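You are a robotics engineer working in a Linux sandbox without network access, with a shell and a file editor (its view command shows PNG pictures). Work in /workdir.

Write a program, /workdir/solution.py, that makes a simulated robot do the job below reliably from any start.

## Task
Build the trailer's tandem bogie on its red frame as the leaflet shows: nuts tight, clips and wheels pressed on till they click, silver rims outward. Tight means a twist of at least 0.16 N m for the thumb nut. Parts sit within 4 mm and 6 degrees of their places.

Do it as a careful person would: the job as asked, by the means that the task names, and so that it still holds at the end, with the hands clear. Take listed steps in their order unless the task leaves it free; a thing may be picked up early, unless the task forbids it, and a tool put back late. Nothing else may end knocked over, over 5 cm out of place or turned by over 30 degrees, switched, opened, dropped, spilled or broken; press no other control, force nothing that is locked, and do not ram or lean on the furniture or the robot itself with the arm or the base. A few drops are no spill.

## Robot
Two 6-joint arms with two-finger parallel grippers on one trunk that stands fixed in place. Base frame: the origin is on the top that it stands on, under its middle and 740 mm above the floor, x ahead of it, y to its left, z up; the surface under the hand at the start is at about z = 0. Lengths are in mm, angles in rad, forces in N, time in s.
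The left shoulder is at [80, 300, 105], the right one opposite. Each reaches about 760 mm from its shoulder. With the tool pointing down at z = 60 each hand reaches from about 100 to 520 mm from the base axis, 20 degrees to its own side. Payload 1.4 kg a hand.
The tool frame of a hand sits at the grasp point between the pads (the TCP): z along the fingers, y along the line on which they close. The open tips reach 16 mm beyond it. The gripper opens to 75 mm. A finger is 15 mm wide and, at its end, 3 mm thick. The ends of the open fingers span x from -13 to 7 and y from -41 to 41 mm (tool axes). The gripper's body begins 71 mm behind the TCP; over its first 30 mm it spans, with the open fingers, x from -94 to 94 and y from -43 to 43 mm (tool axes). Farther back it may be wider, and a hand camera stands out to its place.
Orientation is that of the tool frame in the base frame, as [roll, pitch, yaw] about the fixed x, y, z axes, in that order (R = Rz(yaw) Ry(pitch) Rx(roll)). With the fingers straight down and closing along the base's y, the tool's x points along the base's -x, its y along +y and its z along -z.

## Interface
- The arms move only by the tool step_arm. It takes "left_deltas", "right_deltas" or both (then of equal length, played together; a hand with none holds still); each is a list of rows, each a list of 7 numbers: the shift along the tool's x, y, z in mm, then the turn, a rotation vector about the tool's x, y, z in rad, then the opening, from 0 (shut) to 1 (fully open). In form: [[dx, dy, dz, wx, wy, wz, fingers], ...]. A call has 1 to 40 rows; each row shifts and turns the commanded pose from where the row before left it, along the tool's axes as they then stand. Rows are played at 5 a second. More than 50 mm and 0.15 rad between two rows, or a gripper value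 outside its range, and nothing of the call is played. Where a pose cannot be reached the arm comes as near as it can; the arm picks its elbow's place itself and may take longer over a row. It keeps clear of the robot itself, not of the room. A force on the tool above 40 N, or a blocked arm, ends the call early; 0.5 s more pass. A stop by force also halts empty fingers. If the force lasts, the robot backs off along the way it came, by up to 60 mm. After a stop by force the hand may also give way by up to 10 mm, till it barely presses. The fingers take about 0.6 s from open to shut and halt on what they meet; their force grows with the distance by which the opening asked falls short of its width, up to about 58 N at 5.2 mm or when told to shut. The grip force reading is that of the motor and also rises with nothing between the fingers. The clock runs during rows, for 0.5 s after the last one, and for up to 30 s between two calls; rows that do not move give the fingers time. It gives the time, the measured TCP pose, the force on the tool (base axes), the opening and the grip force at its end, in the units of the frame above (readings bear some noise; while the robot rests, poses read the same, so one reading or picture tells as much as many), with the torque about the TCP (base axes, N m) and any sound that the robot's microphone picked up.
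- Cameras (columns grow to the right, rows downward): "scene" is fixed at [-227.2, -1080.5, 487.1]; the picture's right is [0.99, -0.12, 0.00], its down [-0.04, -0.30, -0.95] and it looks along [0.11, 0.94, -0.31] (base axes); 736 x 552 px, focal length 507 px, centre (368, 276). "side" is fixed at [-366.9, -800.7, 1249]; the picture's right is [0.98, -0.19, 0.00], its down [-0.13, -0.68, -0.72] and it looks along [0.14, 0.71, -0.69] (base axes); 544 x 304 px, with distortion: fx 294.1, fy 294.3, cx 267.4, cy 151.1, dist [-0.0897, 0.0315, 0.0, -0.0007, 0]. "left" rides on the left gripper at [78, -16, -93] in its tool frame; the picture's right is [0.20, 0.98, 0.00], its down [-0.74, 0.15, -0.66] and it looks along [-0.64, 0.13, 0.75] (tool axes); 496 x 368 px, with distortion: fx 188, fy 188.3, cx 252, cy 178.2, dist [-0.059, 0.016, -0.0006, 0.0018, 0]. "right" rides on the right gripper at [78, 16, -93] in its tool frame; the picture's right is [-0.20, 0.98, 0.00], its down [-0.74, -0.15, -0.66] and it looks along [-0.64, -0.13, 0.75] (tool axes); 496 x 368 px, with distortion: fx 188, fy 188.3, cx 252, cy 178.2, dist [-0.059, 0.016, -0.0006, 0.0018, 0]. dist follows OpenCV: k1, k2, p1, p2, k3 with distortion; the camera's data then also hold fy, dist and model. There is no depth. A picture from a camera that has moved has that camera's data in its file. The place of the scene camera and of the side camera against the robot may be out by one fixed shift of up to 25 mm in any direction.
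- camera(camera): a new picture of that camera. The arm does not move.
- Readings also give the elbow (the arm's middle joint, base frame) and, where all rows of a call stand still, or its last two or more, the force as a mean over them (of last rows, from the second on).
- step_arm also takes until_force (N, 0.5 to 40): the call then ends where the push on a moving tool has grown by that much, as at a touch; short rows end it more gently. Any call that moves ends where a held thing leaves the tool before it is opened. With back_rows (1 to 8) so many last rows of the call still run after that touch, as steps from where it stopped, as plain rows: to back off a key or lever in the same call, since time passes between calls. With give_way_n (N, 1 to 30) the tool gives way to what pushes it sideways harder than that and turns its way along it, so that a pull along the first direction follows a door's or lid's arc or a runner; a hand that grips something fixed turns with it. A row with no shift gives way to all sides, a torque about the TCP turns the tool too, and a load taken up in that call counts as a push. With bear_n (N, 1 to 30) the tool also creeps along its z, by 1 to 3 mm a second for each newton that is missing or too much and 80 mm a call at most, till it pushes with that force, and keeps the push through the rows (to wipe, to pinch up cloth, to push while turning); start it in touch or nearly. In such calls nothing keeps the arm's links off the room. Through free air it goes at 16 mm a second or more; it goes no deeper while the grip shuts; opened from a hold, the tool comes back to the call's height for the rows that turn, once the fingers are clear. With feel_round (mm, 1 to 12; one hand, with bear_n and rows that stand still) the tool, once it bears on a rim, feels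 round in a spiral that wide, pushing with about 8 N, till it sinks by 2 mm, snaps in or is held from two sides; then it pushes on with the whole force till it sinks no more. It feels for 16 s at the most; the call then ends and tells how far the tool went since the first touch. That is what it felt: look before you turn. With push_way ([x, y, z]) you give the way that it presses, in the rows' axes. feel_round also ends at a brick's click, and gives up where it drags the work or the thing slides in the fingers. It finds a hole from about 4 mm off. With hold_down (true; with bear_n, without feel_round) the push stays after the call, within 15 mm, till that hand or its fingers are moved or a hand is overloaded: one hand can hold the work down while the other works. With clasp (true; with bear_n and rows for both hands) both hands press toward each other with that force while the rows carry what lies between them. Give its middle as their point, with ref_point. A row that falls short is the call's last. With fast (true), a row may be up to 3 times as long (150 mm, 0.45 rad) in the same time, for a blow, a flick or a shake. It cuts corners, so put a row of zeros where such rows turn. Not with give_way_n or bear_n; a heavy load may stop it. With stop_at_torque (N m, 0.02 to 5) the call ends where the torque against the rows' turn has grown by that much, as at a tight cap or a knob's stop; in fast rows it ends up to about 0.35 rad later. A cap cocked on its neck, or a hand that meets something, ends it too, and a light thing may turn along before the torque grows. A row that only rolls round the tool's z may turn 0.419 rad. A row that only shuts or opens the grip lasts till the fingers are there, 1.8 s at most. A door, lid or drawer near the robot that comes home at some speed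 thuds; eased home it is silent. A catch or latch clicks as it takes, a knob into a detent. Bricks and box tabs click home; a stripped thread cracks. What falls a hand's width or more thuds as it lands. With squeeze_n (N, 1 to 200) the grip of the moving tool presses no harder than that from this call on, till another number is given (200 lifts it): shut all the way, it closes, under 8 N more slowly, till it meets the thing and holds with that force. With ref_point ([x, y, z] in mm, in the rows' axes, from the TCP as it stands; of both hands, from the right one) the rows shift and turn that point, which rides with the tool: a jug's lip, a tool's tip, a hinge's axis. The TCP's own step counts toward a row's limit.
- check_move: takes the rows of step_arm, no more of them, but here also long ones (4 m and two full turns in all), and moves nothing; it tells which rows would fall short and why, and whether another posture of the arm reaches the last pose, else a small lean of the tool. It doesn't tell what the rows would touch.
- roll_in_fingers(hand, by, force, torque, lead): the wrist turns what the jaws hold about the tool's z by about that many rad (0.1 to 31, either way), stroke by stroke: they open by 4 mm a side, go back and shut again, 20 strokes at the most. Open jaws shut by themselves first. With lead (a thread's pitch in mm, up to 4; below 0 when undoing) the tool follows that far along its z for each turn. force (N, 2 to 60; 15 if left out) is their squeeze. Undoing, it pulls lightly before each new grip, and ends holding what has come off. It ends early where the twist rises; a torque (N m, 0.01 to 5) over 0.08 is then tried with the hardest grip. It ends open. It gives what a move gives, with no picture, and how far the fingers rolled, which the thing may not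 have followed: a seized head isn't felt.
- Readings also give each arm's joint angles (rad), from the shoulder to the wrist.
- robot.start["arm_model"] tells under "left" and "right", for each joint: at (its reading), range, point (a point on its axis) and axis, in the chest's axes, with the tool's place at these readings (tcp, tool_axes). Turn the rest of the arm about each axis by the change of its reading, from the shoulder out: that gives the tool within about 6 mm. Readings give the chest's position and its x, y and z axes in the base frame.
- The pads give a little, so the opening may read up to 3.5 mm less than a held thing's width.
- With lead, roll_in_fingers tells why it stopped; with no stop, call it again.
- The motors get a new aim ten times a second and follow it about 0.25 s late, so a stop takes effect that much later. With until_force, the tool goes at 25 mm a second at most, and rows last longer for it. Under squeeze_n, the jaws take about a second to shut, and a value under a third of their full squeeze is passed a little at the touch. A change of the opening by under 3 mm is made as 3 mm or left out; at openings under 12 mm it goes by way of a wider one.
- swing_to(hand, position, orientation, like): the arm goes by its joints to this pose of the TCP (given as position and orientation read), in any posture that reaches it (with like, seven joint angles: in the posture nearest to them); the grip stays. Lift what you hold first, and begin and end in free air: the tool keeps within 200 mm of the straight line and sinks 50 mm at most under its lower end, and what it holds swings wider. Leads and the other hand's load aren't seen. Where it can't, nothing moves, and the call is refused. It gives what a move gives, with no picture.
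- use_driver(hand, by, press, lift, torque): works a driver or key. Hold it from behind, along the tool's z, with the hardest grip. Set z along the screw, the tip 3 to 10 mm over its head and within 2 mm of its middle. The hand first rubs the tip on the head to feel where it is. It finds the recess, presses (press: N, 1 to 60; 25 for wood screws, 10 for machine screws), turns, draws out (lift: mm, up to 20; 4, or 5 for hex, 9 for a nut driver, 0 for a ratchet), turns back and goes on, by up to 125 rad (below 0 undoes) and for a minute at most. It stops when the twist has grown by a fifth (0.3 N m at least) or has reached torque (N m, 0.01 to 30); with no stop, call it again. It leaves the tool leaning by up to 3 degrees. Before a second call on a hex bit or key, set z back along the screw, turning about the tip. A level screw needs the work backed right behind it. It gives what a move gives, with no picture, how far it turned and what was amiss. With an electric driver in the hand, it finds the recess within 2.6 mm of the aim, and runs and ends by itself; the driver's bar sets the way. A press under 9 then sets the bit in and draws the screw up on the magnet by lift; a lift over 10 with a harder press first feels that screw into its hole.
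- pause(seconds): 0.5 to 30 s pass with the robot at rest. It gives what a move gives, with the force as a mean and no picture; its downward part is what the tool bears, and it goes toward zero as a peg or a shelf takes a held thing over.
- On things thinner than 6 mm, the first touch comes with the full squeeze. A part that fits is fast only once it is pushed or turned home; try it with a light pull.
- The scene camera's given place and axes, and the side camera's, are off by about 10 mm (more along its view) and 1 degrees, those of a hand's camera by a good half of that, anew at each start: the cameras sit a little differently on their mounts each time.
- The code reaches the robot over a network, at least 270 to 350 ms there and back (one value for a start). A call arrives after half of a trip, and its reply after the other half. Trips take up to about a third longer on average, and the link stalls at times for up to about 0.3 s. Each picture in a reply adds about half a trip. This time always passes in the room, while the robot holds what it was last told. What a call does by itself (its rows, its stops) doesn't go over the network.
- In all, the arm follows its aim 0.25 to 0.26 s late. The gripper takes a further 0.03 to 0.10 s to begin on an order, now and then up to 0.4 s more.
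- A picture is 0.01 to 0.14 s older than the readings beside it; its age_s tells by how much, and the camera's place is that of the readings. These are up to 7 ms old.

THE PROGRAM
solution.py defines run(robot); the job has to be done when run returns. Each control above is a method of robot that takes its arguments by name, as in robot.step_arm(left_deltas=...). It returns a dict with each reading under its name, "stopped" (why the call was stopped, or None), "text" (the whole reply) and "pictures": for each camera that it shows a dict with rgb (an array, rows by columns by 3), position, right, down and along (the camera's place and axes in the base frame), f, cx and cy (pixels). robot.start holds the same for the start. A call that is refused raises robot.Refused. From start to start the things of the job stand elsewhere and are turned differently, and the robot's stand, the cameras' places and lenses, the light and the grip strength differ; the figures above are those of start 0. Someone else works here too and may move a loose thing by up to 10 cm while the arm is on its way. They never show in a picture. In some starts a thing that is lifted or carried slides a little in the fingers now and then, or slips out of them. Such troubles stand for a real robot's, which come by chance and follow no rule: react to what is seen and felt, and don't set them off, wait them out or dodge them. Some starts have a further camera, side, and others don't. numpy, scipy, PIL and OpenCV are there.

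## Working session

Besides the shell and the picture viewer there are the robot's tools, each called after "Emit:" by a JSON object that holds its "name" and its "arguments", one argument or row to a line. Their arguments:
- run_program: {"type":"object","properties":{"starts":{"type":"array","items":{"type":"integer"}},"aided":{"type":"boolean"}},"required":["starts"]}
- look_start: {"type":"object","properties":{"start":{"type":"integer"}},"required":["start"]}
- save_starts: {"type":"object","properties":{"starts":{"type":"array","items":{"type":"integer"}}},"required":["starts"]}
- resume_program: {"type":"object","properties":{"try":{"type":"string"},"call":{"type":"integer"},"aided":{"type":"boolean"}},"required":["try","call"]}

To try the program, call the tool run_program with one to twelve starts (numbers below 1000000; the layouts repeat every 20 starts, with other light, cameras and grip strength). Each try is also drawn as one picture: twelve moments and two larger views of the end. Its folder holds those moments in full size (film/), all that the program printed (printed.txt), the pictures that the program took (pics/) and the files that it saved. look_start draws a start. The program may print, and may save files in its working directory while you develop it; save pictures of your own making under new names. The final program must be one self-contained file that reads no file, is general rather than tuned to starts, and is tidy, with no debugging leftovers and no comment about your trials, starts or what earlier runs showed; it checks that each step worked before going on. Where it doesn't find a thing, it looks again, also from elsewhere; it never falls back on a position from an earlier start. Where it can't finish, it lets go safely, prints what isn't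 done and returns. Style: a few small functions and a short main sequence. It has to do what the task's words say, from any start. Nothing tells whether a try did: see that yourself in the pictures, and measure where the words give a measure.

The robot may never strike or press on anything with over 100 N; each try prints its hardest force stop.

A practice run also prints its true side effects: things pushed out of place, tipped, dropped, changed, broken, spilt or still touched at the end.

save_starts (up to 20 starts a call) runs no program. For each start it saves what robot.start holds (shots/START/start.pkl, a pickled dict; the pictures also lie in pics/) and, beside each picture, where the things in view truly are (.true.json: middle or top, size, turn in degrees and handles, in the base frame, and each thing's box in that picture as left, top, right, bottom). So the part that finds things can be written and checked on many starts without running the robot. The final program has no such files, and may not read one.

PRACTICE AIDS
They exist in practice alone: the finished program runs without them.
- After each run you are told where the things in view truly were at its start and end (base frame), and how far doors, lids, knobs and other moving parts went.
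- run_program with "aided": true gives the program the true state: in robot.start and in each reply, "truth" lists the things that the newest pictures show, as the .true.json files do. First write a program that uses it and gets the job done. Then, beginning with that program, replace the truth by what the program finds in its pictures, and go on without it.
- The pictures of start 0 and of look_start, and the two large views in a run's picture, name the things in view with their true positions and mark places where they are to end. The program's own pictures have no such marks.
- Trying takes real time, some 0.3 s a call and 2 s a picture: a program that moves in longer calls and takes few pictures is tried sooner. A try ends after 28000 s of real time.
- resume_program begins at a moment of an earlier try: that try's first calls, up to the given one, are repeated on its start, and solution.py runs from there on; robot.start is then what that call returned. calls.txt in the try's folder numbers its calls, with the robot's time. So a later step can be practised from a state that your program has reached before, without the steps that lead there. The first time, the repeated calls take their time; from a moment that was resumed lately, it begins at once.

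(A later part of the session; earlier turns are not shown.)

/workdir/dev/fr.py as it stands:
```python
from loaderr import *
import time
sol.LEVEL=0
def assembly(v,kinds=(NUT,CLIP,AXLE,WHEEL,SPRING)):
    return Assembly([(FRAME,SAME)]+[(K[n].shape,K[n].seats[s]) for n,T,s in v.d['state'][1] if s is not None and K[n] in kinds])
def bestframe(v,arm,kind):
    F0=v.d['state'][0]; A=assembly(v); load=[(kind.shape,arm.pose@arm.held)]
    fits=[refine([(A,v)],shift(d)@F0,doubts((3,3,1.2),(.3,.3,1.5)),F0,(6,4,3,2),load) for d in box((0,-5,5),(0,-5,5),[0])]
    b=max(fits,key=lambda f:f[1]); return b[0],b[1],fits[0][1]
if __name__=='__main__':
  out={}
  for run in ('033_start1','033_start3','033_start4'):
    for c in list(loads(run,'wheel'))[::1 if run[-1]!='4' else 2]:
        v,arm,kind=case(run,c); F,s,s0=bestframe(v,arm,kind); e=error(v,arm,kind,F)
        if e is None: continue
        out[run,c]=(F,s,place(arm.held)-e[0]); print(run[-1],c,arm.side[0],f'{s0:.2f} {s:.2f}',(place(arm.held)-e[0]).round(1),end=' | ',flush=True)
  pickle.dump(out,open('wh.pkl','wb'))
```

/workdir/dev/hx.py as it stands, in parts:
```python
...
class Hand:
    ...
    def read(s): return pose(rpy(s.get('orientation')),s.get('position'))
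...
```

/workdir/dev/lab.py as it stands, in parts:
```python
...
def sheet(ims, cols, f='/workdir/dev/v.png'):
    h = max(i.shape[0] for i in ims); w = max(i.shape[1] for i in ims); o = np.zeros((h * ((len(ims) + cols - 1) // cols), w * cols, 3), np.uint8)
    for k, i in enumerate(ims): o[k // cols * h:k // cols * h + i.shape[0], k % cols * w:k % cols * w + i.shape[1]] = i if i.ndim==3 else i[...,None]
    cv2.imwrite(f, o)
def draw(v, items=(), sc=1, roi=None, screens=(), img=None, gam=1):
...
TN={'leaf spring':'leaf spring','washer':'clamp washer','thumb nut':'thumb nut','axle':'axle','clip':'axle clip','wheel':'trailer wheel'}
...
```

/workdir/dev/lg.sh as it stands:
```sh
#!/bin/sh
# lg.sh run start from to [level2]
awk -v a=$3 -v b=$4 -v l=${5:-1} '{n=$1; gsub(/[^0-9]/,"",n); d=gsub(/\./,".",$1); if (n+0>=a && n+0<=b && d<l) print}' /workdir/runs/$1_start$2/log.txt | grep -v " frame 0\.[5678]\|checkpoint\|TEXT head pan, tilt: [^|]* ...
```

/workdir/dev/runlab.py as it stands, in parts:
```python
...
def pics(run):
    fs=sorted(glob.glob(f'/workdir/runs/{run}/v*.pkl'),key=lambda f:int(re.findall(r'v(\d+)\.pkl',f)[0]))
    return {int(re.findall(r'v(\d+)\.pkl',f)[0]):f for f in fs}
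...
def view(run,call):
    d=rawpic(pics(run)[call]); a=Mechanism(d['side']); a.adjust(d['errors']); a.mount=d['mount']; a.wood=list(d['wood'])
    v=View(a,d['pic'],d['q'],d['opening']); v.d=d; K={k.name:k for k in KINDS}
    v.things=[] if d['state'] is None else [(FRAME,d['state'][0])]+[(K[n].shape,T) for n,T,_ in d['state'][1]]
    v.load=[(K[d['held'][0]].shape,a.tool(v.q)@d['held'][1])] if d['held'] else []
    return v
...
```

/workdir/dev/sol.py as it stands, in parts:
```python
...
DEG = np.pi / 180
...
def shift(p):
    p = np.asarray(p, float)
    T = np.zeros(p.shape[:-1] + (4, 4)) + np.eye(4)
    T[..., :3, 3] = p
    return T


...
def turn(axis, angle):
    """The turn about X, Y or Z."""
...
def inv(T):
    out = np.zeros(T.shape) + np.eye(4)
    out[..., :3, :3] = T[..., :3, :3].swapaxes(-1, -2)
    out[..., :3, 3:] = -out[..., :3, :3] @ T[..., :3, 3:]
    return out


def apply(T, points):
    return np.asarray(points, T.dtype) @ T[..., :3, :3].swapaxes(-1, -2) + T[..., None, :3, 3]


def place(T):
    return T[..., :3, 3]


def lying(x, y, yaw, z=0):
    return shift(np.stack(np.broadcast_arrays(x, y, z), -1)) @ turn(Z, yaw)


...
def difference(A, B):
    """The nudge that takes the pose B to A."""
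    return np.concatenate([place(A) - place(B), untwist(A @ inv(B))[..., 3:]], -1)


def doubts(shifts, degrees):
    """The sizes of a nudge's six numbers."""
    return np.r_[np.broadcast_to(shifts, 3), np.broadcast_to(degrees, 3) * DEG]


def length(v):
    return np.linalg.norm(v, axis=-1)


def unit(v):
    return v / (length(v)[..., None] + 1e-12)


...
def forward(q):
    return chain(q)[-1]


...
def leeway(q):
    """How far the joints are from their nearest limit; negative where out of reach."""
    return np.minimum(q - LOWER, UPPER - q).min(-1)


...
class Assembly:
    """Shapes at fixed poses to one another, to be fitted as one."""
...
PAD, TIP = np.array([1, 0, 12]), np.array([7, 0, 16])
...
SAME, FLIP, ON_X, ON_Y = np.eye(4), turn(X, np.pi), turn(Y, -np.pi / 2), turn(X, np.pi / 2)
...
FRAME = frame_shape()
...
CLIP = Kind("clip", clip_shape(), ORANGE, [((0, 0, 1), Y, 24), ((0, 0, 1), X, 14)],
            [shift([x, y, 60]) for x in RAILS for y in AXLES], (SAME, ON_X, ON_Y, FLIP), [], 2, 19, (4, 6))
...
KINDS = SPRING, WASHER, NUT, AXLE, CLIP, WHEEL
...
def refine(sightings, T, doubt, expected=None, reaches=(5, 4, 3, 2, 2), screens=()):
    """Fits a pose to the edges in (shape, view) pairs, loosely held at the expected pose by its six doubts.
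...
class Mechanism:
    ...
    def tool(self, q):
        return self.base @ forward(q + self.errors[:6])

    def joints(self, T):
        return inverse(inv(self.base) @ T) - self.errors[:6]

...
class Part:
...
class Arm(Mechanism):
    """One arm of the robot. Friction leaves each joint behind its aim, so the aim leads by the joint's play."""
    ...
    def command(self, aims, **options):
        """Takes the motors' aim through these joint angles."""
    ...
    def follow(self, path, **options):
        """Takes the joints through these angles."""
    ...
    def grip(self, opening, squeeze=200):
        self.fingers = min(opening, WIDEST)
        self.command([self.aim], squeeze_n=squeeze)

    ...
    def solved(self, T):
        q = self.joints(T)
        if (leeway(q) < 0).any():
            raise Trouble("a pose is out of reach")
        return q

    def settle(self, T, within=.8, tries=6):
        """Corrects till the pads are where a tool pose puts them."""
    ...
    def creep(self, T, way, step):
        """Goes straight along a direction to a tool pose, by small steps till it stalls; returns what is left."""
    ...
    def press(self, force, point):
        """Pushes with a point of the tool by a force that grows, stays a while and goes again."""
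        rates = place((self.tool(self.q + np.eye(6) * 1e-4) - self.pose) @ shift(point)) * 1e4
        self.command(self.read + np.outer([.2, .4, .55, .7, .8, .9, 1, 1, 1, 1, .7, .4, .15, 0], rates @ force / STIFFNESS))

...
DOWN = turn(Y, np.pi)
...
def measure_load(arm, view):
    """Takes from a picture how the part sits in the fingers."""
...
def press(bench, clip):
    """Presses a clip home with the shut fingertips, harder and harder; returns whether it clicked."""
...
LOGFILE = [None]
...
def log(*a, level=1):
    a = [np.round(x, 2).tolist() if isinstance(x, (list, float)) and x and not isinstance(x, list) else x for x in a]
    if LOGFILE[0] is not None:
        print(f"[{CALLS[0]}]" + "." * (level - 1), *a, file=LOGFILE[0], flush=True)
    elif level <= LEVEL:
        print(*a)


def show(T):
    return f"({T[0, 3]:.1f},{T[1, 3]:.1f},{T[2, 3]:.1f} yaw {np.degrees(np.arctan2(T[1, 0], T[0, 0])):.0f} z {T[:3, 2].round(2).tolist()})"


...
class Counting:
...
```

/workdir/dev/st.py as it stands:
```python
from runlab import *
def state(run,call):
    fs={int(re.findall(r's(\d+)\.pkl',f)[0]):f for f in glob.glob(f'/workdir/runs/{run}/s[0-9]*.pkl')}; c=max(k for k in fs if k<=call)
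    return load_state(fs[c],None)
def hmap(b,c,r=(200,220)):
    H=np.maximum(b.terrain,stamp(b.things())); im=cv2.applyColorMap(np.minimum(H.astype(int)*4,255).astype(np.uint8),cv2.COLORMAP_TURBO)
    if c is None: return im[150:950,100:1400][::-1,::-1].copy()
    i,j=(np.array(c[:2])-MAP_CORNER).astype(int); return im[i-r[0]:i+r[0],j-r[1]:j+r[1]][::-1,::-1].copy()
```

```bash
cd /workdir/dev; cat held.py | head -60; sed -n 1,60p lab.py
```

```text
from fr import *
W={**pickle.load(open('h0.pkl','rb')),**pickle.load(open('h1.pkl','rb'))}
def test(measure,names,spread,verbose=False,every=1):
  rng=np.random.default_rng(0)
  for name in names:
    R=[]; t=time.time()
    for (run,c),(n,h) in [w for w in W.items() if w[1][0]==name][::every if name!='wheel' else 2]:
        v,arm,kind=case(run,c); arm.held=arm.held.copy(); arm.held[[0,2],3]=h[[0,2]]+rng.uniform(-spread,spread,2); arm.held[1,3]=0; h0=arm.held
        measure(arm,v); e=(place(arm.held)-h)[[0,2]]; R.append(e)
        if verbose and length(e)>2: print('   ',run[-2:],c,e.round(1),(place(h0)-h)[[0,2]].round(1))
    R=np.array(R); print(name,len(R),'mean',R.mean(0).round(1),'sd',R.std(0).round(1),'>2:',(length(R)>2).sum(),'>3:',(length(R)>3).sum(),round((time.time()-t)/len(R),2),flush=True)
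def multi(arm,view,pen=.006,step=3,n=2):
    shape,own=arm.part.kind.shape,copy(view); own.pose=arm.mount
    near=np.arange(-n,n+1)*step
    guesses=[climb(shape,arm.held,[own],doubts((3,.2,2),(.1,7,.1))),*shift(box(near,[0],near))@arm.held]
    fits=[refine([(shape,own)],T,doubts((3,.3,3),(.5,3,.5)),arm.held,(4,3,2,2,2)) for T in guesses]
    arm.held=max(fits,key=lambda f:f[1]-pen*length(place(f[0])-place(arm.held)))[0]
if __name__=='__main__':
    test(eval(sys.argv[1]),sys.argv[3].split(',') if len(sys.argv)>3 else K,float(sys.argv[2]),len(sys.argv)>3)
import sys,time,pickle,glob; sys.path.insert(0,'/workdir/dev')
from sol import *
import sol
np.set_printoptions(precision=2, suppress=True, linewidth=200)
def sheet(ims, cols, f='/workdir/dev/v.png'):
    h = max(i.shape[0] for i in ims); w = max(i.shape[1] for i in ims); o = np.zeros((h * ((len(ims) + cols - 1) // cols), w * cols, 3), np.uint8)
    for k, i in enumerate(ims): o[k // cols * h:k // cols * h + i.shape[0], k % cols * w:k % cols * w + i.shape[1]] = i if i.ndim==3 else i[...,None]
    cv2.imwrite(f, o)
def draw(v, items=(), sc=1, roi=None, screens=(), img=None, gam=1):
    im = v.rgb[:, :, ::-1] if img is None else img
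    if gam!=1: im=(255*(im/255)**gam).astype(np.uint8)
    im = cv2.resize(im, None, fx=sc, fy=sc, interpolation=cv2.INTER_CUBIC); U=[]
    for m, T in items:
        uv = outline(m, T, v, screens)[1]; U.append(v.pixels(place(inv(v.pose)@T)))
        for p in uv: cv2.circle(im, tuple(int(round(x)) for x in (p + .5) * sc - .5), 1 if sc>7 else 0, (0, 255, 0), -1)
    if roi is not None:
        c = U[0] if len(roi) == 2 else roi[2:]
        im = cv2.getRectSubPix(im, (int(roi[0] * sc), int(roi[1] * sc)), tuple(float(int(x * sc)) for x in c))
    return im[::-1, ::-1].copy()
def oldlog(path):
    L=pickle.load(open(path,'rb')); arms={s:Mechanism(s) for s in('left','right')}
    V=[View(arms[e[1]],e[3],arms[e[1]].read_joints(e[4])[1],e[4][e[1]+'_opening']) for e in L if e[0]=='pic']
    for v,e in zip(V,[e for e in L if e[0]=='pic']): v.tag=e[2]
    return arms,V,L[-1][1]
STARTS=[0,2,5,6,8,11,14,15,18]
def survey(s):
    import os
    arms,V,truth=oldlog(f'/workdir/runs/007_start{s}/log.pkl'); A=list(arms.values()); f=f'/workdir/dev/cal{s}.pkl'
    if not os.path.exists(f):
        F=calibrate(A,V); pickle.dump(([(a.errors,a.mount) for a in A],F),open(f,'wb'))
    cal,F=pickle.load(open(f,'rb'))
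    for a,(e,m) in zip(A,cal): a.adjust(e); a.mount=m
    for v in V: v.develop()
    return A,V,F,truth
def painted(v):
    col=np.array([[0,0,255],[0,0,0],[255,128,0],[255,255,255],[0,255,255],[0,128,255]],float); im=np.full(v.rgb.shape,(60,110,60),float)
    for k in (2,0,1,3,4,5):
        w=((v.maps[k]+100.)/200*v.clear)[...,None]; im=im*(1-w)+w*col[k]
    return im.astype(np.uint8)
def align(F,truth):
    tr=[x for x in truth if 'frame' in x['name']][0]; c=[F@turn(Z,k*np.pi)@inv(lying(*tr['centre'][:2],tr['yaw']*DEG)) for k in(0,1)]
    return max(c,key=lambda T:T[0,0])
TN={'leaf spring':'leaf spring','washer':'clamp washer','thumb nut':'thumb nut','axle':'axle','clip':'axle clip','wheel':'trailer wheel'}
def tilt(T): return round(np.degrees(np.arccos(np.clip(T[2,2],-1,1))))
```

```bash
cd /workdir/dev; cat > t.py <<'E'
from runlab import *
ims=[]
for run,c in [('034_start17',698),('034_start17',756),('034_start17',759),('034_start17',862),('034_start17',868),('034_start17',977)]:
    v=view(run,c); arm=v.arm; name,h=v.d['held']; arm.part=Part(CLIP,SAME); arm.held=h; arm.opening=v.opening
    sol.LEVEL=1
    measure_load(arm,v); own=copy(v); own.pose=arm.mount
    a=draw(own,[(CLIP.shape,h)],sc=6,roi=(60,60),gam=.7); b=draw(own,[(CLIP.shape,arm.held)],sc=6,roi=(60,60),gam=.7)
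    print(c,show(h),show(arm.held))
    ims+=[b]
sheet(ims,3)
E
python t.py
```

```text
load 0.68 [ 1.   -0.1  -0.13] [-0.01 -3.89 -0.02] 23.2
698 (-0.5,-0.0,12.5 yaw -180 z [-0.17, 0.0, -0.99]) (0.5,-0.1,12.4 yaw 180 z [-0.1, -0.0, -0.99])
load 0.74 [ 2.71  0.   -0.31] [ 0.02 -4.14 -0.09] 23.2
756 (1.7,-0.0,12.7 yaw -180 z [-0.5, 0.0, -0.87]) (4.4,0.0,12.4 yaw 180 z [-0.44, 0.0, -0.9])
load 0.72 [-0.48  0.04 -1.93] [ 0.02 -1.08 -0.11] 23.2
759 (4.4,0.0,12.4 yaw 180 z [-0.44, 0.0, -0.9]) (3.9,0.0,10.5 yaw 180 z [-0.42, 0.0, -0.91])
load 0.7 [ 2.65  0.16 -3.72] [-0.03 -1.17  0.06] 23.2
862 (0.8,0.0,14.1 yaw -0 z [-0.34, 0.0, -0.94]) (3.4,0.2,10.4 yaw 0 z [-0.32, -0.0, -0.95])
load 0.68 [ 0.65  0.06 -0.91] [-0.02  0.17  0.02] 23.2
868 (3.4,0.2,10.4 yaw 0 z [-0.32, -0.0, -0.95]) (4.1,0.2,9.5 yaw 0 z [-0.33, -0.0, -0.95])
load 0.7 [-0.59  0.09 -0.92] [-0.04 -3.51  0.09] 23.2
977 (3.7,0.0,17.3 yaw 180 z [-0.35, -0.0, -0.94]) (3.1,0.1,16.3 yaw -180 z [-0.29, -0.0, -0.96])
```

View /workdir/dev/v.png

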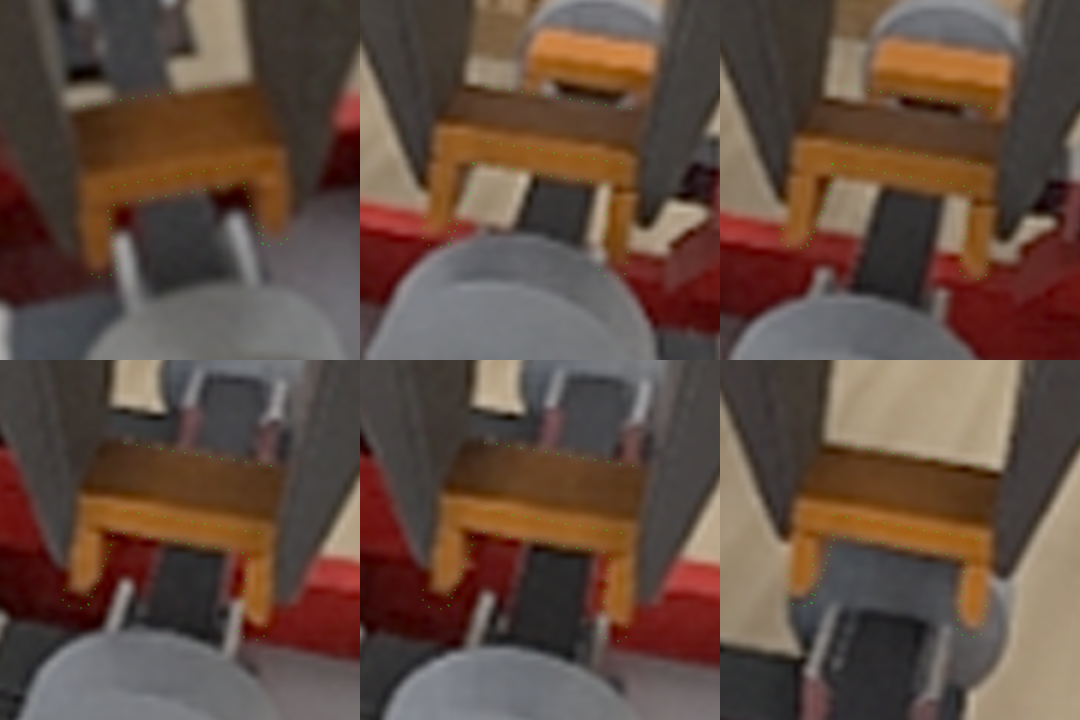

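```bash
cd /workdir/dev; cat > held2.py <<'E'
from runlab import *
import st
K={k.name:k for k in KINDS}
def collect(runs):
    D=[]
    for run in runs:
        P=pics(run); prev=None
        for c in P:
            d=pickle.load(open(P[c],'rb'))
            if not d['held']: prev=None; continue
            first=prev is None; prev=c
            if first: prior=d['held'][1]
            tr=d['truth'] or []; fr=[t for t in tr if t['name']=='bogie frame']
            if not fr: continue
            v=view(run,c); kind=K[d['held'][0]]; F=d['state'][0]; tool=v.arm.tool(v.q)
            if length(place(tool)-place(F))>190: continue
            seated=[(K[n].shape,K[n].seats[s]) for n,T,s in d['state'][1] if s is not None]
            A=Assembly([(FRAME,SAME)]+seated)
            T,share,_=refine([(A,v)],F,doubts((3,3,1.2),(.3,.3,1.5)),None,(6,4,3,2,2),v.load)
            if share<.6: continue
            Ft=lying(*fr[0]['centre'][:2],fr[0]['yaw']*DEG)
            if Ft[:3,0]@T[:3,0]<0: Ft=Ft@turn(Z,np.pi)
            c_=[apply(inv(tool)@T@inv(Ft),[t['centre']])[0] for t in tr if t['name']==TN[kind.name]]
            if not c_: continue
            h=min(c_,key=lambda p:length(p-place(prior)))
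            if length(h-place(prior))<15: D.append((run,c,kind.name,first,prior,h))
    return D
if __name__=='__main__':
    runs=[r for r in sorted(os.listdir('/workdir/runs')) if r[:3] in sys.argv[1].split(',')]
    D=collect(runs); pickle.dump(D,open(sys.argv[2],'wb')); print(len(D))
E
export OMP_NUM_THREADS=1; python held2.py 034 H34.pkl & python held2.py 033 H33.pkl; wait
cat > t.py <<'E'
from held2 import *
D=pickle.load(open('H34.pkl','rb'))+pickle.load(open('H33.pkl','rb'))
sol.log=lambda *a,**k:None
for name in K:
    R=[]
    for run,c,n,first,prior,h in D:
        if n!=name or not first: continue
        v=view(run,c); arm=v.arm; arm.part=Part(K[n],SAME); arm.held=prior; arm.opening=v.opening
        measure_load(arm,v); s=unit(place(prior)-place(arm.mount)); s[1]=0; s=unit(s); p=np.cross(Y,s)
        R.append([(place(prior)-h)@s,(place(prior)-h)@p,(place(arm.held)-h)@s,(place(arm.held)-h)@p,-h[1]])
    R=np.array(R); print(name,len(R),'prior los,perp | fit los,perp | y'); print('  mean',R.mean(0),'sd',R.std(0),'mad',1.48*np.median(abs(R-np.median(R,0)),0))
    if name=='clip': print(R)
E
python t.py
```

```text
85
135
leaf spring 32 prior los,perp | fit los,perp | y
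  mean [ 0.48 -0.32 -0.35 -0.24  1.38] sd [0.91 1.42 1.32 1.61 8.73] mad [1.02 0.61 1.11 0.52 0.37]
washer 25 prior los,perp | fit los,perp | y
  mean [ 0.92 -0.42  1.28 -0.28 -0.23] sd [1.05 0.72 1.22 0.48 0.76] mad [0.71 0.69 1.58 0.3  0.68]
thumb nut 24 prior los,perp | fit los,perp | y
  mean [ 1.39  0.08  1.07  0.32 -0.1 ] sd [2.13 1.85 1.89 1.57 0.67] mad [1.32 0.82 1.26 0.53 0.78]
axle 23 prior los,perp | fit los,perp | y
  mean [ 0.77 -0.44  0.89 -0.42 -0.12] sd [1.91 1.91 1.57 1.76 0.87] mad [1.3  1.16 0.92 0.49 0.42]
clip 39 prior los,perp | fit los,perp | y
  mean [ 1.14  0.78  0.2   0.86 -0.18] sd [1.58 1.33 1.75 1.39 0.64] mad [0.97 0.67 1.26 0.58 0.63]
[[ 3.03  0.97  2.93  0.5  -0.06]
 [-0.23  1.11 -0.24  0.41 -1.22]
 [ 0.49  0.58 -0.22  1.36 -1.49]
 [ 1.35  0.67 -0.33  0.64 -0.25]
 [-0.02 -0.2  -0.68  0.34  0.61]
 [ 1.31  0.31 -0.54  0.43  0.08]
 [ 1.5   0.26  1.54  0.36  0.32]
 [ 1.   -0.28  0.28  0.42 -0.35]
 [-0.7  -0.99 -2.51  1.05  0.01]
 [ 1.76  0.89 -2.8   0.94 -1.05]
 [ 0.38  1.88 -0.08  0.88 -0.88]
 [ 1.17  0.08  1.49 -0.91  0.53]
 [ 1.14  1.33 -0.28  1.58 -0.58]
 [ 0.93  1.13 -0.63  1.25 -0.13]
 [ 1.26  1.18  2.16  0.62  0.26]
 [ 1.18 -0.44  0.11  1.32 -0.29]
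 [ 1.5   0.49  1.67  0.46 -0.22]
 [ 1.64  0.76  0.07  1.64  0.48]
 [-0.54  1.1  -0.9   0.45  0.8 ]
 [ 0.99 -0.87  0.84 -0.07 -0.08]
 [ 1.72  0.08  1.78 -0.03 -0.87]
 [ 0.13  0.34  0.16  0.25 -0.28]
 [ 8.74  7.63  4.7   8.45  1.77]
 [ 0.09  0.14  0.84  0.16  0.17]
 [-0.08  2.28 -1.11  2.17 -0.56]
 [ 1.33  1.12 -1.22  2.04 -1.33]
 [-0.21  0.16 -2.34  1.01 -0.2 ]
 [ 2.06  0.63  0.37 -0.35  0.07]
 [-0.84  0.5  -3.6   1.39 -0.78]
 [-0.04 -0.73 -0.16 -0.34  0.36]
 [ 1.14  0.97 -0.73  0.03 -0.16]
 [ 2.8   0.87  3.31 -0.33  0.4 ]
 [ 1.1   0.67 -0.54  1.31  0.45]
 [-0.32  1.79 -1.25  0.87 -0.85]
 [ 0.81  0.79  0.77  0.37 -0.57]
 [ 2.86 -0.21  1.8   0.72  0.11]
 [ 2.99  1.01  4.23  0.33  0.13]
 [ 1.06  0.58 -0.03  0.94 -0.64]
 [-0.16  1.78 -0.91  0.81 -0.66]]
wheel 20 prior los,perp | fit los,perp | y
  mean [ 2.5   0.97  0.89  0.22 -0.04] sd [2.51 1.86 1.04 1.17 1.19] mad [1.63 1.43 0.78 1.15 1.07]
```

```bash
cd /workdir/dev; W=150 ./lg.sh 034 11 1150 1240 3; grep -n "^1180\|^1181\|^1184\|^1186" ../runs/034_start11/calls.txt | cut -c1-400
```

```text
[1150] route 30 28.0
[1152]. route 0 0.0
[1154] inspect clip right (266.8,4.7,8.8 yaw 102 z [-0.0, 0.0, 1.0]) 0.71 [-0.8 1.7 1.3]
[1154] choose clip [[7.0, 5.3], [60.0, 60.0]] stops 0
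[1154]. route 0 0.0
[1157]. settle 2 [0.3 1.5 0.9] [0.3 -0.2 0.1]
[1158] hover clip 0.53 [-0.7 0.5 0.2] [0.1 0. 0.5] (267.5,1.6,21.4 yaw -78 z [-0.07, 0.33, -0.94])
[1159].. creep 18.8 [-0.4 1.4 0. ] [0.9, -0.4, 1.7]
[1160].. creep 4.5 [-1.4 -4. 0. ] [1.2, 0.0, 0.2]
[1161].. creep 0.4 [-1.4 -3.3 0. ] [2.3, -0.2, 6.7]
[1164]. settle 2 [-1.7 -3. -0.1] [-0.5 0. 0.1]
[1165] gripped 0.4 23.3 [-2.3 0. 0.9]
[1166]. route 10 2.0
[1173]. settle 5 [-1.6 0.3 7.7] [0.2 -0.8 0.5]
[1174] load 0.61 [1. 0. -0.1] [-0. -1.9 -0. ] 23.3
[1180]. settle 5 [-1.7 1.1 -1.4] [-0.4 -0.3 0.2]
[1181].. creep 23.2 [0.7 0.6 0. ] [0.3, 0.4, 2.0]
[1182].. creep 19.5 [0.3 0.2 0. ] [3.6, 1.8, 1.8]
[1183].. creep 12.5 [0.7 -1.2 0. ] [-2.2, -0.9, -0.1]
[1184].. creep 6.3 [1.5 -0.8 0. ] [3.8, 2.4, 1.2]
[1185].. creep 7.4 [-0.5 -0.6 0. ] [4.4, 2.8, 1.9]
[1186].. creep 9.1 [-0.9 -0.8 0. ] [-2.2, -1.6, -1.7]
[1187].. creep 10.5 [0.1 0.1 0. ] [-3.4, -2.6, -1.3]
[1187] led in clip 2 0 10.5 [0.1 0.1 10.5] [-3.4, -2.6, -1.3] (471.6,-65.7,74.3 yaw -178 z [0.3, 0.01, -0.96])
[1189].. creep 4.2 [-5.2 2.4 -0. ] [-4.8, -3.1, -0.8]
[1190].. creep 0.9 [-0.9 0.3 -0. ] [-1.3, 0.3, -0.4]
[1191].. creep 0.1 [0.1 -0.7 -0. ] [-2.4, -0.8, -0.5]
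[1197]. settle 5 [1.3 -1.7 9.5] [0.1 -1.3 -0.1]
[1198].. creep 25.3 [-0.8 0.9 0. ] [-4.6, -2.5, -0.8]
[1199].. creep 22.8 [0.4 0.1 0. ] [0.1, 0.3, 0.6]
[1200].. creep 19.7 [1.1 0.3 0. ] [3.5, 1.7, 1.4]
[1201].. creep 20.4 [-0.2 -0.1 0. ] [6.9, 4.1, 1.7]
[1202].. creep 20.1 [-0.2 -0.3 0. ] [-0.4, -0.1, 0.0]
[1203].. creep 20.7 [-0.9 0.1 0. ] [-2.0, -1.5, -0.5]
[1203] led in clip 2 2.2 20.7 [-0.9 0.1 20.7] [-2.0, -1.5, -0.5] (471.6,-65.7,74.3 yaw -178 z [0.3, 0.01, -0.96])
[1205].. creep 1.9 [-2.3 2.8 -0. ] [-5.5, -2.9, -3.3]
[1206].. creep -6.7 [-0. 1. 0.] [-4.7, -2.6, -1.3]
[1212]. settle 5 [-1. 1.2 2. ] [0. -0.2 0.4]
[1213].. creep 10.0 [-0.6 0.3 0. ] [4.1, 3.6, 0.0]
[1214].. creep 14.9 [0.8 1. 0. ] [5.0, 4.2, 1.7]
[1215].. creep 13.5 [0.1 -0. 0. ] [-2.2, -0.7, -1.2]
[1216].. creep 14.1 [-1.2 -0.5 0. ] [-3.1, -2.3, -1.7]
[1216] led in clip 2 -2.2 14.1 [-1.2 -0.5 14.1] [-3.1, -2.3, -1.7] (471.6,-65.7,74.3 yaw -178 z [0.3, 0.01, -0.96])
[1218].. creep 4.0 [-2. 2.4 -0. ] [-6.2, -3.5, -2.4]
[1219].. creep 0.4 [-1. 1.1 -0. ] [-6.9, -4.5, -1.4]
[1225]. settle 5 [4. 3.6 1.2] [0.6 -1.1 0.5]
[1226] load 0.64 [-0.2 -0.1 -0.3] [-0. -0.8 -0. ] 23.3
[1232]. settle 5 [-0.3 -1.2 -3.6] [-0.4 0.2 0.2]
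[1233].. creep 24.2 [1.5 1. 0. ] [-1.9, -2.2, -0.7]
[1234].. creep 24.4 [1.6 1.6 0. ] [2.1, 1.5, 0.8]
[1235].. creep 24.4 [0.2 1.3 0. ] [-0.6, -0.8, -0.3]
[1235] led in clip 2 0 24.4 [0.2 1.3 24.4] [-0.6, -0.8, -0.3] (471.4,-66.2,74.6 yaw -178 z [0.29, 0.0, -0.96])
[1237].. creep -2.5 [-3.3 3.3 0. ] [0.4, 0.7, -1.0]
1180:1180 2199.6 s step_arm
1181:1181 2200.7 s step_arm
1184:1184 2203.8 s step_arm
1186:1186 2205.9 s step_arm
```

```bash
cd /workdir/dev; cat st.py; cat > t.py <<'E'
from st import *
import re,glob
for run in sys.argv[1:]:
    print(run)
    for f in sorted(glob.glob(f'/workdir/runs/{run}/s*.pkl'),key=lambda f:int(re.findall(r's(\d+)\.pkl',f)[0])):
        c=int(re.findall(r's(\d+)\.pkl',f)[0]); b=state(run,c)
        a=b.busy or b.arms[0]
        print(c,a.side[0],((a.aim-a.read)/DEG).round(1),place(a.pose).round(),np.round(a.force,0),np.round(a.torque,2))
E
python t.py 034_start11 034_start0
```

```text
from runlab import *
def state(run,call):
    fs={int(re.findall(r's(\d+)\.pkl',f)[0]):f for f in glob.glob(f'/workdir/runs/{run}/s[0-9]*.pkl')}; c=max(k for k in fs if k<=call)
    return load_state(fs[c],None)
def hmap(b,c,r=(200,220)):
    H=np.maximum(b.terrain,stamp(b.things())); im=cv2.applyColorMap(np.minimum(H.astype(int)*4,255).astype(np.uint8),cv2.COLORMAP_TURBO)
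    if c is None: return im[150:950,100:1400][::-1,::-1].copy()
    i,j=(np.array(c[:2])-MAP_CORNER).astype(int); return im[i-r[0]:i+r[0],j-r[1]:j+r[1]][::-1,::-1].copy()
034_start11
47 l [ 0.1  0.5 -0.2 -0.6 -0.5 -0.2] [130. 468. 164.] [-0. -1.  0.] [-0.06 -0.02  0.01]
89 r [ 0.2  0.5 -0.5  0.2  0.5  0.5] [379.   4. 135.] [ 1. -0.  1.] [0.02 0.09 0.09]
128 l [ 0.   0.2 -0.1 -0.2  0.  -0. ] [405. -11.  69.] [-4.  2. -2.] [-0.03 -0.01  0.03]
130 l [ 0.   0.5 -0.2  0.1 -0.  -0.1] [405. -11. 115.] [-6.  4. -3.] [-0.07 -0.04 -0.01]
145 l [ 0.1 -0.3 -0.7  0.4  0.   0. ] [398. 342.  54.] [ 1.  0. -2.] [ 0.01 -0.09 -0.01]
160 l [-0.  -0.2 -0.9  0.6  0.1  0. ] [406. 347.  55.] [-0.  1. -3.] [ 0.01 -0.09  0.  ]
176 l [-0.  -0.4 -1.   0.8  0.  -0. ] [449. 251.  71.] [-0. -0. -2.] [-0.04 -0.08  0.01]
191 l [ 0.  -0.6 -0.6  0.5  0.1 -0. ] [458. 251.  56.] [-1.  1. -2.] [-0.04 -0.09  0.04]
230 l [-0.1 -1.1 -0.4  0.6  0.  -0.1] [138.  -8.  69.] [ 0.  0. -2.] [-0.06 -0.05  0.02]
271 l [ 0.   0.1  0.   0.   0.2 -0. ] [474.  -8.  69.] [ 2. -1.  0.] [-0.03  0.04  0.  ]
273 l [-0.   0.4 -0.4  0.4  0.  -0. ] [474.  -9. 113.] [-7.  4. -3.] [-0.06 -0.06  0.  ]
316 l [ 0.  -0.1  0.2 -0.1  0.2  0. ] [473.  -7.  74.] [-2.  2. -1.] [ 0.   -0.03  0.01]
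318 l [-0.   0.7 -0.7  0.5 -0.  -0.1] [472.  -7. 118.] [-3.  2. -2.] [-0.04 -0.05  0.02]
320 l [ 3.  -0.   0.   0.   3.5 -0.3] [223. 358. 625.] [-0.  1.  1.] [-0.03  0.02 -0.08]
365 l [-0.7  0.1 -0.2  0.1 -0.2 -0. ] [406.  -7.  73.] [-3.  2. -1.] [-0.05 -0.01  0.01]
367 l [-0.6 -0.  -0.4  0.4  0.   0.1] [409.  -4. 114.] [-4.  3. -2.] [-0.05 -0.05 -0.05]
404 l [-0.9 -0.   0.1 -0.1 -0.2 -0.1] [408.  -7.  87.] [-2.  1. -1.] [-0.01  0.    0.02]
549 r [ 0.1  0.4 -0.3  0.1 -0.1  0.4] [406. -18. 110.] [-6. -4. -2.] [ 0.04 -0.02 -0.06]
607 l [-0.3 -0.1  0.1 -0.1 -0.1  0. ] [474.  -7.  87.] [-4.  3. -2.] [-0.07 -0.02  0.  ]
790 r [-0.1  4.5 -8.3  4.6 -0.   0. ] [469. -20. 128.] [-2. -0. -1.] [ 0.02 -0.03 -0.1 ]
803 r [-0.1  3.4 -6.5  3.6  0.   0.1] [467. -18. 122.] [4. 2. 0.] [-0.01  0.    0.06]
835 l [-0.   0.9 -1.2  0.6 -0.  -0.1] [471. -12. 125.] [-4.  4. -2.] [-0.04 -0.05  0.  ]
849 l [-0.1  0.  -0.   0.1  0.   0.1] [263. -35.  57.] [-0. -0.  0.] [ 0.01 -0.01  0.02]
882 r [-0.8 -0.4 -3.   2.1 -0.5 -0.1] [224.  19.  68.] [ 2.  3. -1.] [-0.03  0.03  0.03]
921 r [-0.3  0.7 -1.   1.  -0.7 -0. ] [437. -66.  70.] [ 1. -0.  1.] [ 0.02 -0.02  0.01]
923 r [-0.7  1.1 -3.6  2.4 -0.4  0.1] [431. -65. 107.] [-3. -3. -2.] [ 0.03 -0.03  0.04]
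951 l [-0.1 -0.8 -0.7  0.2 -0.  -0.2] [269. -31.  71.] [ 2. -2. -1.] [-0.03 -0.05 -0.01]
988 l [-0.   0.  -0.1  0.1 -0.1 -0. ] [435.  40.  71.] [-1. -0.  0.] [0.01 0.   0.03]
990 l [-0.1  0.4 -1.   0.7 -0.1 -0. ] [434.  40. 112.] [-4.  3. -2.] [-0.07 -0.06  0.  ]
1030 l [-0.   0.2 -0.2  0.2 -0.  -0.1] [469.  40.  75.] [ 1. -2.  0.] [ 0.04  0.04 -0.04]
1048 l [-0.  -0.1 -1.  -0.7  0.1 -0.1] [468.  44. 109.] [-6.  3. -3.] [-0.04 -0.07  0.03]
1070 l [ 0.   0.1 -1.5 -0.4  0.1  0. ] [464.  45. 108.] [-6.  4. -3.] [-0.1  -0.06 -0.05]
1101 l [ 0.  -0.  -0.1 -0.9 -0.  -0.1] [399.  41.  73.] [ 1. -0.  1.] [-0.03 -0.01  0.  ]
1120 l [-0.  -0.1 -1.1 -0.6  0.  -0.1] [403.  40. 111.] [-5.  4. -2.] [-0.05 -0.03  0.  ]
1148 l [-0.1 -1.2 -1.1 -0.8 -0.1 -0.2] [262.  10.  62.] [-1.  1. -2.] [ 0.01 -0.04 -0.01]
1352 r [-0.7  0.6 -1.8  1.5 -1.1  0. ] [467. -66.  74.] [ 0. -1. -1.] [ 0.01  0.03 -0.02]
1368 r [-0.9  2.4 -6.7  3.9 -0.9  0.1] [473. -67. 115.] [-1. -2. -3.] [ 0.08 -0.02 -0.01]
1388 r [ 0.1 -0.4 -1.2 -0.3  0.1 -0. ] [471. -67. 105.] [-2. -1. -0.] [-0.02 -0.09 -0.02]
034_start0
47 l [ 0.7  0.3  0.6 -0.2 -0.3  0. ] [118. 450. 160.] [0. 0. 0.] [-0.02  0.02 -0.04]
89 l [ 0.4 -0.5  0.6  0.1  0.7 -0.1] [308.  85. 139.] [ 4. -1.  2.] [ 0.06 -0.04 -0.05]
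125 l [0.  0.1 0.  0.  0.  0. ] [297.  72.  64.] [-1.  1. -1.] [ 0.   -0.04  0.01]
127 l [-0.  -0.6 -1.   0.6 -0.1  0. ] [296.  73. 106.] [-0.  1. -3.] [-0.01 -0.02 -0.02]
166 l [-0.   0.1  0.1 -0.1 -0.  -0. ] [290.   6.  65.] [-1.  1. -0.] [-0.01  0.01 -0.01]
168 l [ 0.  -0.7 -0.4  0.4  0.1 -0. ] [290.   6. 108.] [-1.  1. -2.] [-0.02 -0.03  0.01]
205 l [ 0.1 -0.   0.1 -0.1  0.1 -0. ] [295.  73.  72.] [-2.  2. -1.] [-0.02 -0.02 -0.03]
207 l [-0.1 -0.8 -0.7  0.6 -0.  -0. ] [295.  72. 114.] [-0.  0. -3.] [ 0.01 -0.04  0.  ]
245 l [ 0.1  0.  -0.1  0.  -0.1 -0. ] [284.   4.  71.] [1. 1. 0.] [ 0.01  0.03 -0.01]
247 l [ 0.  -0.4 -1.1  0.6  0.1 -0.1] [283.   5. 114.] [ 0.  2. -2.] [-0.05  0.02 -0.03]
284 r [ 0.1  0.1  0.1 -0.2  0.1  0. ] [290.   2.  84.] [0. 0. 0.] [ 0.   -0.04  0.04]
415 r [ 0.1  0.5 -1.   0.7  0.1  0. ] [291.   3. 120.] [-2. -2. -1.] [ 0.01 -0.03 -0.01]
453 l [ 0.1  0.1  0.1 -0.2  0.1 -0.1] [297.  75.  83.] [ 0.  1. -0.] [-0.02  0.01  0.01]
573 l [-0.  -0.3 -1.1  0.5 -0.   0.1] [295.  75. 107.] [-0.  1. -2.] [-0.04 -0.01 -0.01]
609 r [-0.1 -0.   0.1 -0.   0.   0.1] [346.  30.  70.] [-2. -2. -2.] [ 0.   -0.01 -0.09]
611 r [-0.  -0.1 -1.2  0.7 -0.   0.1] [345.  29.  96.] [-0. -1. -1.] [0.08 0.02 0.  ]
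641 r [ 0.   0.1 -0.1  0.  -0.1  0.1] [243.  42.  69.] [0. 3. 2.] [-0.03  0.   -0.02]
643 r [-0.   0.6 -1.4  1.1 -0.   0.1] [242.  42.  96.] [-2. -3. -1.] [ 0.03 -0.02  0.01]
678 l [-0.1  0.  -0.   0.   0.   0. ] [348.  69.  72.] [ 2. -2.  1.] [0.01 0.05 0.01]
695 l [-0.  -0.  -1.1  0.2  0.1  0.1] [346.  69. 114.] [-1.  1. -2.] [ 0.   -0.03  0.  ]
723 l [-0.1 -0.   0.   0.  -0.2  0. ] [243.  75.  73.] [ 1. -0.  1.] [ 0.02  0.03 -0.02]
743 l [-0.1 -0.4 -0.8  0.1  0.   0.1] [241.  78. 114.] [-1. -0. -1.] [-0.02 -0.02  0.01]
775 l [-0.   0.1  0.   0.  -0.   0.1] [240.  13.  74.] [ 0. -1. -0.] [ 0.   -0.02  0.05]
791 l [-0.  -0.4 -1.   0.4 -0.1  0. ] [237.  10. 113.] [-0.  0. -3.] [-0.04 -0.04  0.  ]
831 l [-0.2  0.   0.1 -0.  -0.1 -0. ] [344.   9.  72.] [-0. -0. -0.] [0.   0.02 0.03]
852 l [-0.   0.2  0.2 -0.3 -0.1  0. ] [343.  -1. 116.] [-5.  6. -3.] [-0.02 -0.04  0.04]
891 l [-0.4  0.1 -0.  -0.6  1.1 -0.3] [360. 112.  88.] [-1.  0.  0.] [ 0.06 -0.01  0.03]
908 l [-0.1  0.3 -0.5  0.5  0.   0. ] [364.  90. 144.] [-4.  2. -3.] [-0.04 -0.05  0.03]
948 l [-0.3  0.  -0.   0.  -0.1 -0.1] [255. 114.  92.] [-0. -1. -0.] [ 0.02 -0.01  0.01]
963 l [-0.   0.3 -0.7  0.6 -0.   0.3] [259.  97. 140.] [-1.  2. -2.] [-0.04 -0.04 -0.01]
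1007 r [-0.1  0.  -0.1  0.1 -0.1  0.2] [226. -28.  91.] [ 1. -1.  0.] [-0.03  0.    0.03]
1021 r [-0.1  1.  -1.9  1.7  0.   0.2] [249. -14. 142.] [-3. -3. -3.] [ 0.1  -0.06  0.04]
1064 r [ 0.  -0.1  0.1 -0.1 -0.1  0.2] [329. -36.  91.] [ 0. -1.  1.] [0.01 0.07 0.02]
1077 r [-0.   1.6 -2.6  1.6 -0.1  0.2] [349. -25. 143.] [-4. -5. -3.] [ 0.04 -0.02 -0.03]
```

```bash
cd /workdir/dev; cat > t.py <<'E'
from st import *
R=[]
for run in [r for r in sorted(os.listdir('/workdir/runs')) if r[:3] in('034',)]:
    for f in sorted(glob.glob(f'/workdir/runs/{run}/s*.pkl'),key=lambda f:int(re.findall(r's(\d+)\.pkl',f)[0])):
        c=int(re.findall(r's(\d+)\.pkl',f)[0]); b=state(run,c)
        a=b.busy or b.arms[0]; lead=(a.aim-a.read)/DEG; d=difference(forward(a.aim),forward(a.read))
        r=unit(place(forward(a.read))*[1,1,0])
        R.append((a.read[2]/DEG,run[9:],c,a.side[0],lead.round(1),round(d[:3]@r,1),round(d[2],1),round(np.array(a.force)@r,1)))
for r in sorted(R,key=lambda r:r[0])[:60]: print(round(r[0]),*r[1:])
E
python t.py; W=150 ./lg.sh 034 11 770 803 3
```

```text
25 2 138 l [0. 0. 0. 0. 0. 0.] 0.0 0.0 1.3
26 2 140 l [0. 0. 0. 0. 0. 0.] 0.0 0.0 1.8
29 8 1152 r [-0.2 -1.3  0.7 -1.1  0.  -0. ] 2.2 8.0 -6.6
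32 17 839 r [ 0.1 -0.7 -1.8  4.   0.2  0.1] -12.6 11.8 -9.0
33 12 1156 l [ 0.2  4.9 -7.7  3.8 -0.1 -0. ] 4.7 -6.8 -6.3
33 2 136 l [0. 0. 0. 0. 0. 0.] 0.0 0.0 -0.7
33 11 835 l [-0.   0.9 -1.2  0.6 -0.  -0.1] 0.8 -2.4 -5.8
36 11 320 l [ 3.  -0.   0.   0.   3.5 -0.3] 0.1 0.1 0.2
36 11 790 r [-0.1  4.5 -8.3  4.6 -0.   0. ] 3.9 -1.1 -1.6
37 8 624 r [-0.   0.4  0.1 -0.4  0.   0.4] 1.3 -3.4 -9.6
37 11 273 l [-0.   0.4 -0.4  0.4  0.  -0. ] -0.6 -1.9 -8.4
38 2 134 l [0. 0. 0. 0. 0. 0.] 0.0 0.0 -2.8
38 2 117 l [-180.6  -10.3   -5.4 -243.9  -49.9 -179.1] 2.5 -1.5 0.6
38 11 803 r [-0.1  3.4 -6.5  3.6  0.   0.1] 3.4 1.1 4.7
38 8 166 r [-0.   1.  -0.8  0.5 -0.  -0. ] 0.2 -4.9 -5.3
40 12 93 l [-0.1  2.  -2.7  1.3 -0.1 -0.1] 2.8 -4.0 -8.1
40 17 837 r [ 0.   0.4 -3.4  1.7 -0.   0.1] 2.9 12.2 -10.1
40 12 132 l [-0.1  0.7 -0.6  0.5  0.   0. ] -0.3 -2.6 -7.0
41 8 88 l [-0.1  0.9 -0.8  0.5  0.  -0. ] 0.3 -3.4 -8.7
41 2 132 l [0. 0. 0. 0. 0. 0.] 0.0 0.0 -1.8
41 8 128 l [ 0.   1.1 -1.   0.7  0.1  0. ] 0.1 -5.0 -7.7
43 2 130 l [0. 0. 0. 0. 0. 0.] 0.0 0.0 -2.7
44 17 816 r [ 0.  -0.6 -1.6  0.6  0.2  0. ] 2.2 12.7 -9.0
44 8 864 r [-0.   0.2 -2.1  0.6  0.   0. ] 4.1 8.0 -6.9
44 17 794 r [ 0.  -0.3 -1.8  1.   0.   0. ] 1.3 10.5 -7.3
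45 2 128 l [0. 0. 0. 0. 0. 0.] 0.0 0.0 -3.0
47 8 985 l [ 0.1  1.9 -4.3  2.7  0.2 -0. ] 2.0 4.1 -6.0
47 11 1368 r [-0.9  2.4 -6.7  3.9 -0.9  0.1] 4.3 10.8 -1.8
48 2 126 l [0. 0. 0. 0. 0. 0.] 0.0 0.0 -2.1
48 2 124 l [0. 0. 0. 0. 0. 0.] 0.0 0.0 -2.3
49 11 318 l [-0.   0.7 -0.7  0.5 -0.  -0.1] 0.3 -2.1 -4.0
50 17 141 l [ 0.   0.4 -2.1  1.6 -0.  -0.1] 1.3 5.8 -0.9
50 17 119 l [ 0.1  0.8 -0.9  0.4  0.1  0.1] 1.3 -2.9 -6.9
50 11 1048 l [-0.  -0.1 -1.  -0.7  0.1 -0.1] 6.5 6.2 -6.2
51 2 122 l [0. 0. 0. 0. 0. 0.] 0.0 0.0 -1.3
51 15 101 l [-0.1  1.  -1.4  1.2 -0.1 -0.1] -0.2 -1.9 -7.5
51 12 932 r [ 0.  -0.5 -1.1 -0.1 -0.2  0.1] 4.2 8.5 -8.0
51 2 120 l [0. 0. 0. 0. 0. 0.] 0.0 0.0 -3.8
51 8 755 l [ 0.1  1.4 -2.7  1.7  0.  -0. ] 1.8 1.6 -8.4
51 17 730 r [ 0.   0.2  0.2 -0.2  0.1  0.4] 0.2 -2.4 -8.1
52 11 1070 l [ 0.   0.1 -1.5 -0.4  0.1  0. ] 6.7 6.0 -7.3
52 14 194 r [0. 0. 0. 0. 0. 0.] 0.0 0.0 0.4
53 11 130 l [ 0.   0.5 -0.2  0.1 -0.  -0.1] 0.0 -2.8 -7.2
53 11 271 l [ 0.   0.1  0.   0.   0.2 -0. ] -0.2 -0.8 2.2
54 12 91 l [ 0.1 -0.   0.1 -0.1  0.1  0.1] 0.2 -0.1 -0.4
54 12 953 r [-0.1 -0.6 -0.6 -0.5 -0.1  0.1] 4.1 7.0 -4.8
54 17 678 r [-0.1  0.6 -0.5  0.1 -0.   0.3] 1.3 -2.4 -6.4
54 8 705 r [ 0.   1.  -1.2  0.9  0.   0.3] 0.6 -3.4 -5.8
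54 8 922 l [ 0.   1.7 -3.5  2.4 -0.1 -0.1] 2.1 2.4 -6.7
54 8 126 l [-0.   0.   0.  -0.  -0.   0.1] -0.1 -0.5 0.5
55 14 196 r [0. 0. 0. 0. 0. 0.] 0.0 0.0 -0.0
55 8 164 r [ 0.  -0.   0.1  0.   0.   0. ] -0.6 -0.3 -0.6
55 12 1096 l [-0.1  3.  -4.5  2.3  0.  -0.3] 6.0 -1.5 -7.7
55 17 421 r [-0.   1.3 -1.5  1.9  0.1  0.2] -2.8 -3.6 -6.3
55 9 99 l [-0. -0.  0. -0. -0. -0.] -0.0 0.0 -3.0
55 9 98 l [-0.  -0.   0.1 -0.1 -0.  -0. ] -0.1 -0.1 -3.5
55 9 95 l [-0. -0.  0.  0. -0. -0.] -0.0 0.0 -0.8
55 9 94 l [ 0.  -0.   0.1 -0.1  0.   0. ] -0.0 -0.2 1.0
55 9 92 l [-0.1 -0.   0.2 -0.1 -0.1 -0.1] -0.2 -1.0 -3.8
55 9 96 l [-0.   0.  -0.1  0.1 -0.  -0. ] -0.0 0.2 -1.9
[770] stroke False False 128 24.2 24.0 [0.13, -0.07, 0.09] [-5.5, -7.9, -0.3] [2. -2.7 -0.7]
[774]. route 2 4.0
[782]. settle 5 [-0.3 -0.7 4.3] [0.3 -0.7 -0. ]
[783].. creep 25.7 [-0.1 1.4 0. ] [-5.4, -3.2, -1.3]
[784].. creep 24.2 [1.5 1.5 0. ] [0.8, 1.2, 0.5]
[785].. creep 17.7 [0.2 0.6 0. ] [5.3, 3.0, 0.9]
[786].. creep 19.4 [-0.1 0.9 0. ] [5.0, 2.4, 1.3]
[787].. creep 18.1 [-0.7 0.5 0. ] [-5.7, -1.7, -2.8]
[788].. creep 18.4 [0.1 -0.6 0. ] [-5.9, -2.5, -2.2]
[788] TROUBLE the fingers met something
[790] stroke right 11 4.8 (471.5,-14.4,78.6 yaw -105 z [0.09, 0.33, -0.94])
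[790]. route 0 0.0
[798]. settle 5 [0.7 0.8 -3.5] [0.1 0.1 0. ]
[799].. creep 17.7 [0.6 -0.3 0. ] [3.5, 1.2, 0.2]
[800].. creep 23.0 [0.9 2.4 0. ] [8.3, 4.8, 2.4]
[801].. creep 22.2 [-0.9 -0.3 0. ] [-4.9, -3.4, -1.7]
[801] TROUBLE the fingers met something
[803] stroke left 14 4.5 (467.7,-12.9,77.9 yaw -165 z [0.48, 0.13, -0.87])
[803] route 31 53.0
```

```bash
cd /workdir/dev; cat build.py; cat > exp.py <<'E'
# python exp.py e6.py : solution.py = sol.py + experiment
import sys,subprocess
subprocess.run(['python','build.py'],cwd='/workdir/dev')
open('/workdir/solution.py','w').write(open('/workdir/dev/sol.py').read()+'\n\n'+open(sys.argv[1]).read())
E
cat > e6.py <<'E'
def run(robot):
    LOGFILE[0]=open('log.txt','w'); raw=robot; robot=Counting(robot)
    arm=Arm(robot,'right'); last={}
    note=arm.note
    def keep(r): last['r']=r; note(r)
    arm.note=keep
    def st(tag):
        d=difference(forward(arm.aim),forward(arm.read))
        log(tag,place(arm.pose),'lead',(arm.aim-arm.read)/DEG,d[:3],d[3:]/DEG,arm.force)
    def wiggle(tag):
        T=forward(arm.aim); out=[]
        base=arm.aim.copy()
        for s in (1,-1):
            arm.command([base-s*3*DEG,base]); out.append(arm.aim-arm.read)
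        log(tag,'offset',(out[0]+out[1])/2/DEG,'play',(out[0]-out[1])/2/DEG, difference(forward(base),forward(base-(out[0]+out[1])/2))[:3])
    def resync():
        r=last['r']; t=r['t']
        r2=robot.swing_to(hand='right',position=r['right_position'],orientation=r['right_orientation'],like=r['right_joint angles'])
        log('swing',r2['t']-t,np.array(r2['right_position'])-r['right_position'],repr(r2['text'][:60]),r2['stopped'])
        arm.aim=arm.read; arm.note(r2)
    arm.grip(0); wiggle('start')
    log(repr(robot.check_move(right_deltas=[[0,0,0,0,0,0,0]])))
    log(repr(robot.check_move(right_deltas=[[900,0,0,0,0,0,0]])))
    T=arm.pose; resync(); wiggle('after swing')
    for k in range(2):
        T=shift([330,-270,60])@DOWN
        arm.follow([arm.solved(T)]); arm.settle(T)
        left=arm.creep(shift(-50*Z)@T,-Z,5); st('touch')
        for force in (37,45,55):
            try: arm.press(-force*Z,TIP); st('pressed')
            except Trouble as e: st(str(e)); break
        arm.follow([arm.solved(shift(60*Z)@T)]); st('up'); wiggle('after stop')
        resync(); st('sw'); wiggle('after swing')
    for T in shift([470,-20,128])@DOWN@turn(Y,-.3), shift([200,-100,100])@DOWN, shift([550,-330,100])@DOWN@turn(Y,.4):
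        if leeway(arm.joints(T))>0:
            arm.follow([arm.solved(T)]); st('far'); log(arm.read/DEG); wiggle('far')
    print(open('log.txt').read()[-100:])
E
python exp.py e6.py
```

```text
import glob,sys,re
parts=[open(f).read().strip('\n') for f in sorted(glob.glob('/workdir/src/*.py'))]
txt='\n\n\n'.join(parts)+'\n'
clean=''.join(l for l in txt.splitlines(True) if not l.rstrip().endswith('#D'))
dbg=open('/workdir/dev/debug.py').read()
open('/workdir/dev/sol.py','w').write(txt+dbg)
if 'final' in sys.argv: open('/workdir/solution.py','w').write(clean)
if 'dev' in sys.argv: open('/workdir/solution.py','w').write(txt+dbg)
```

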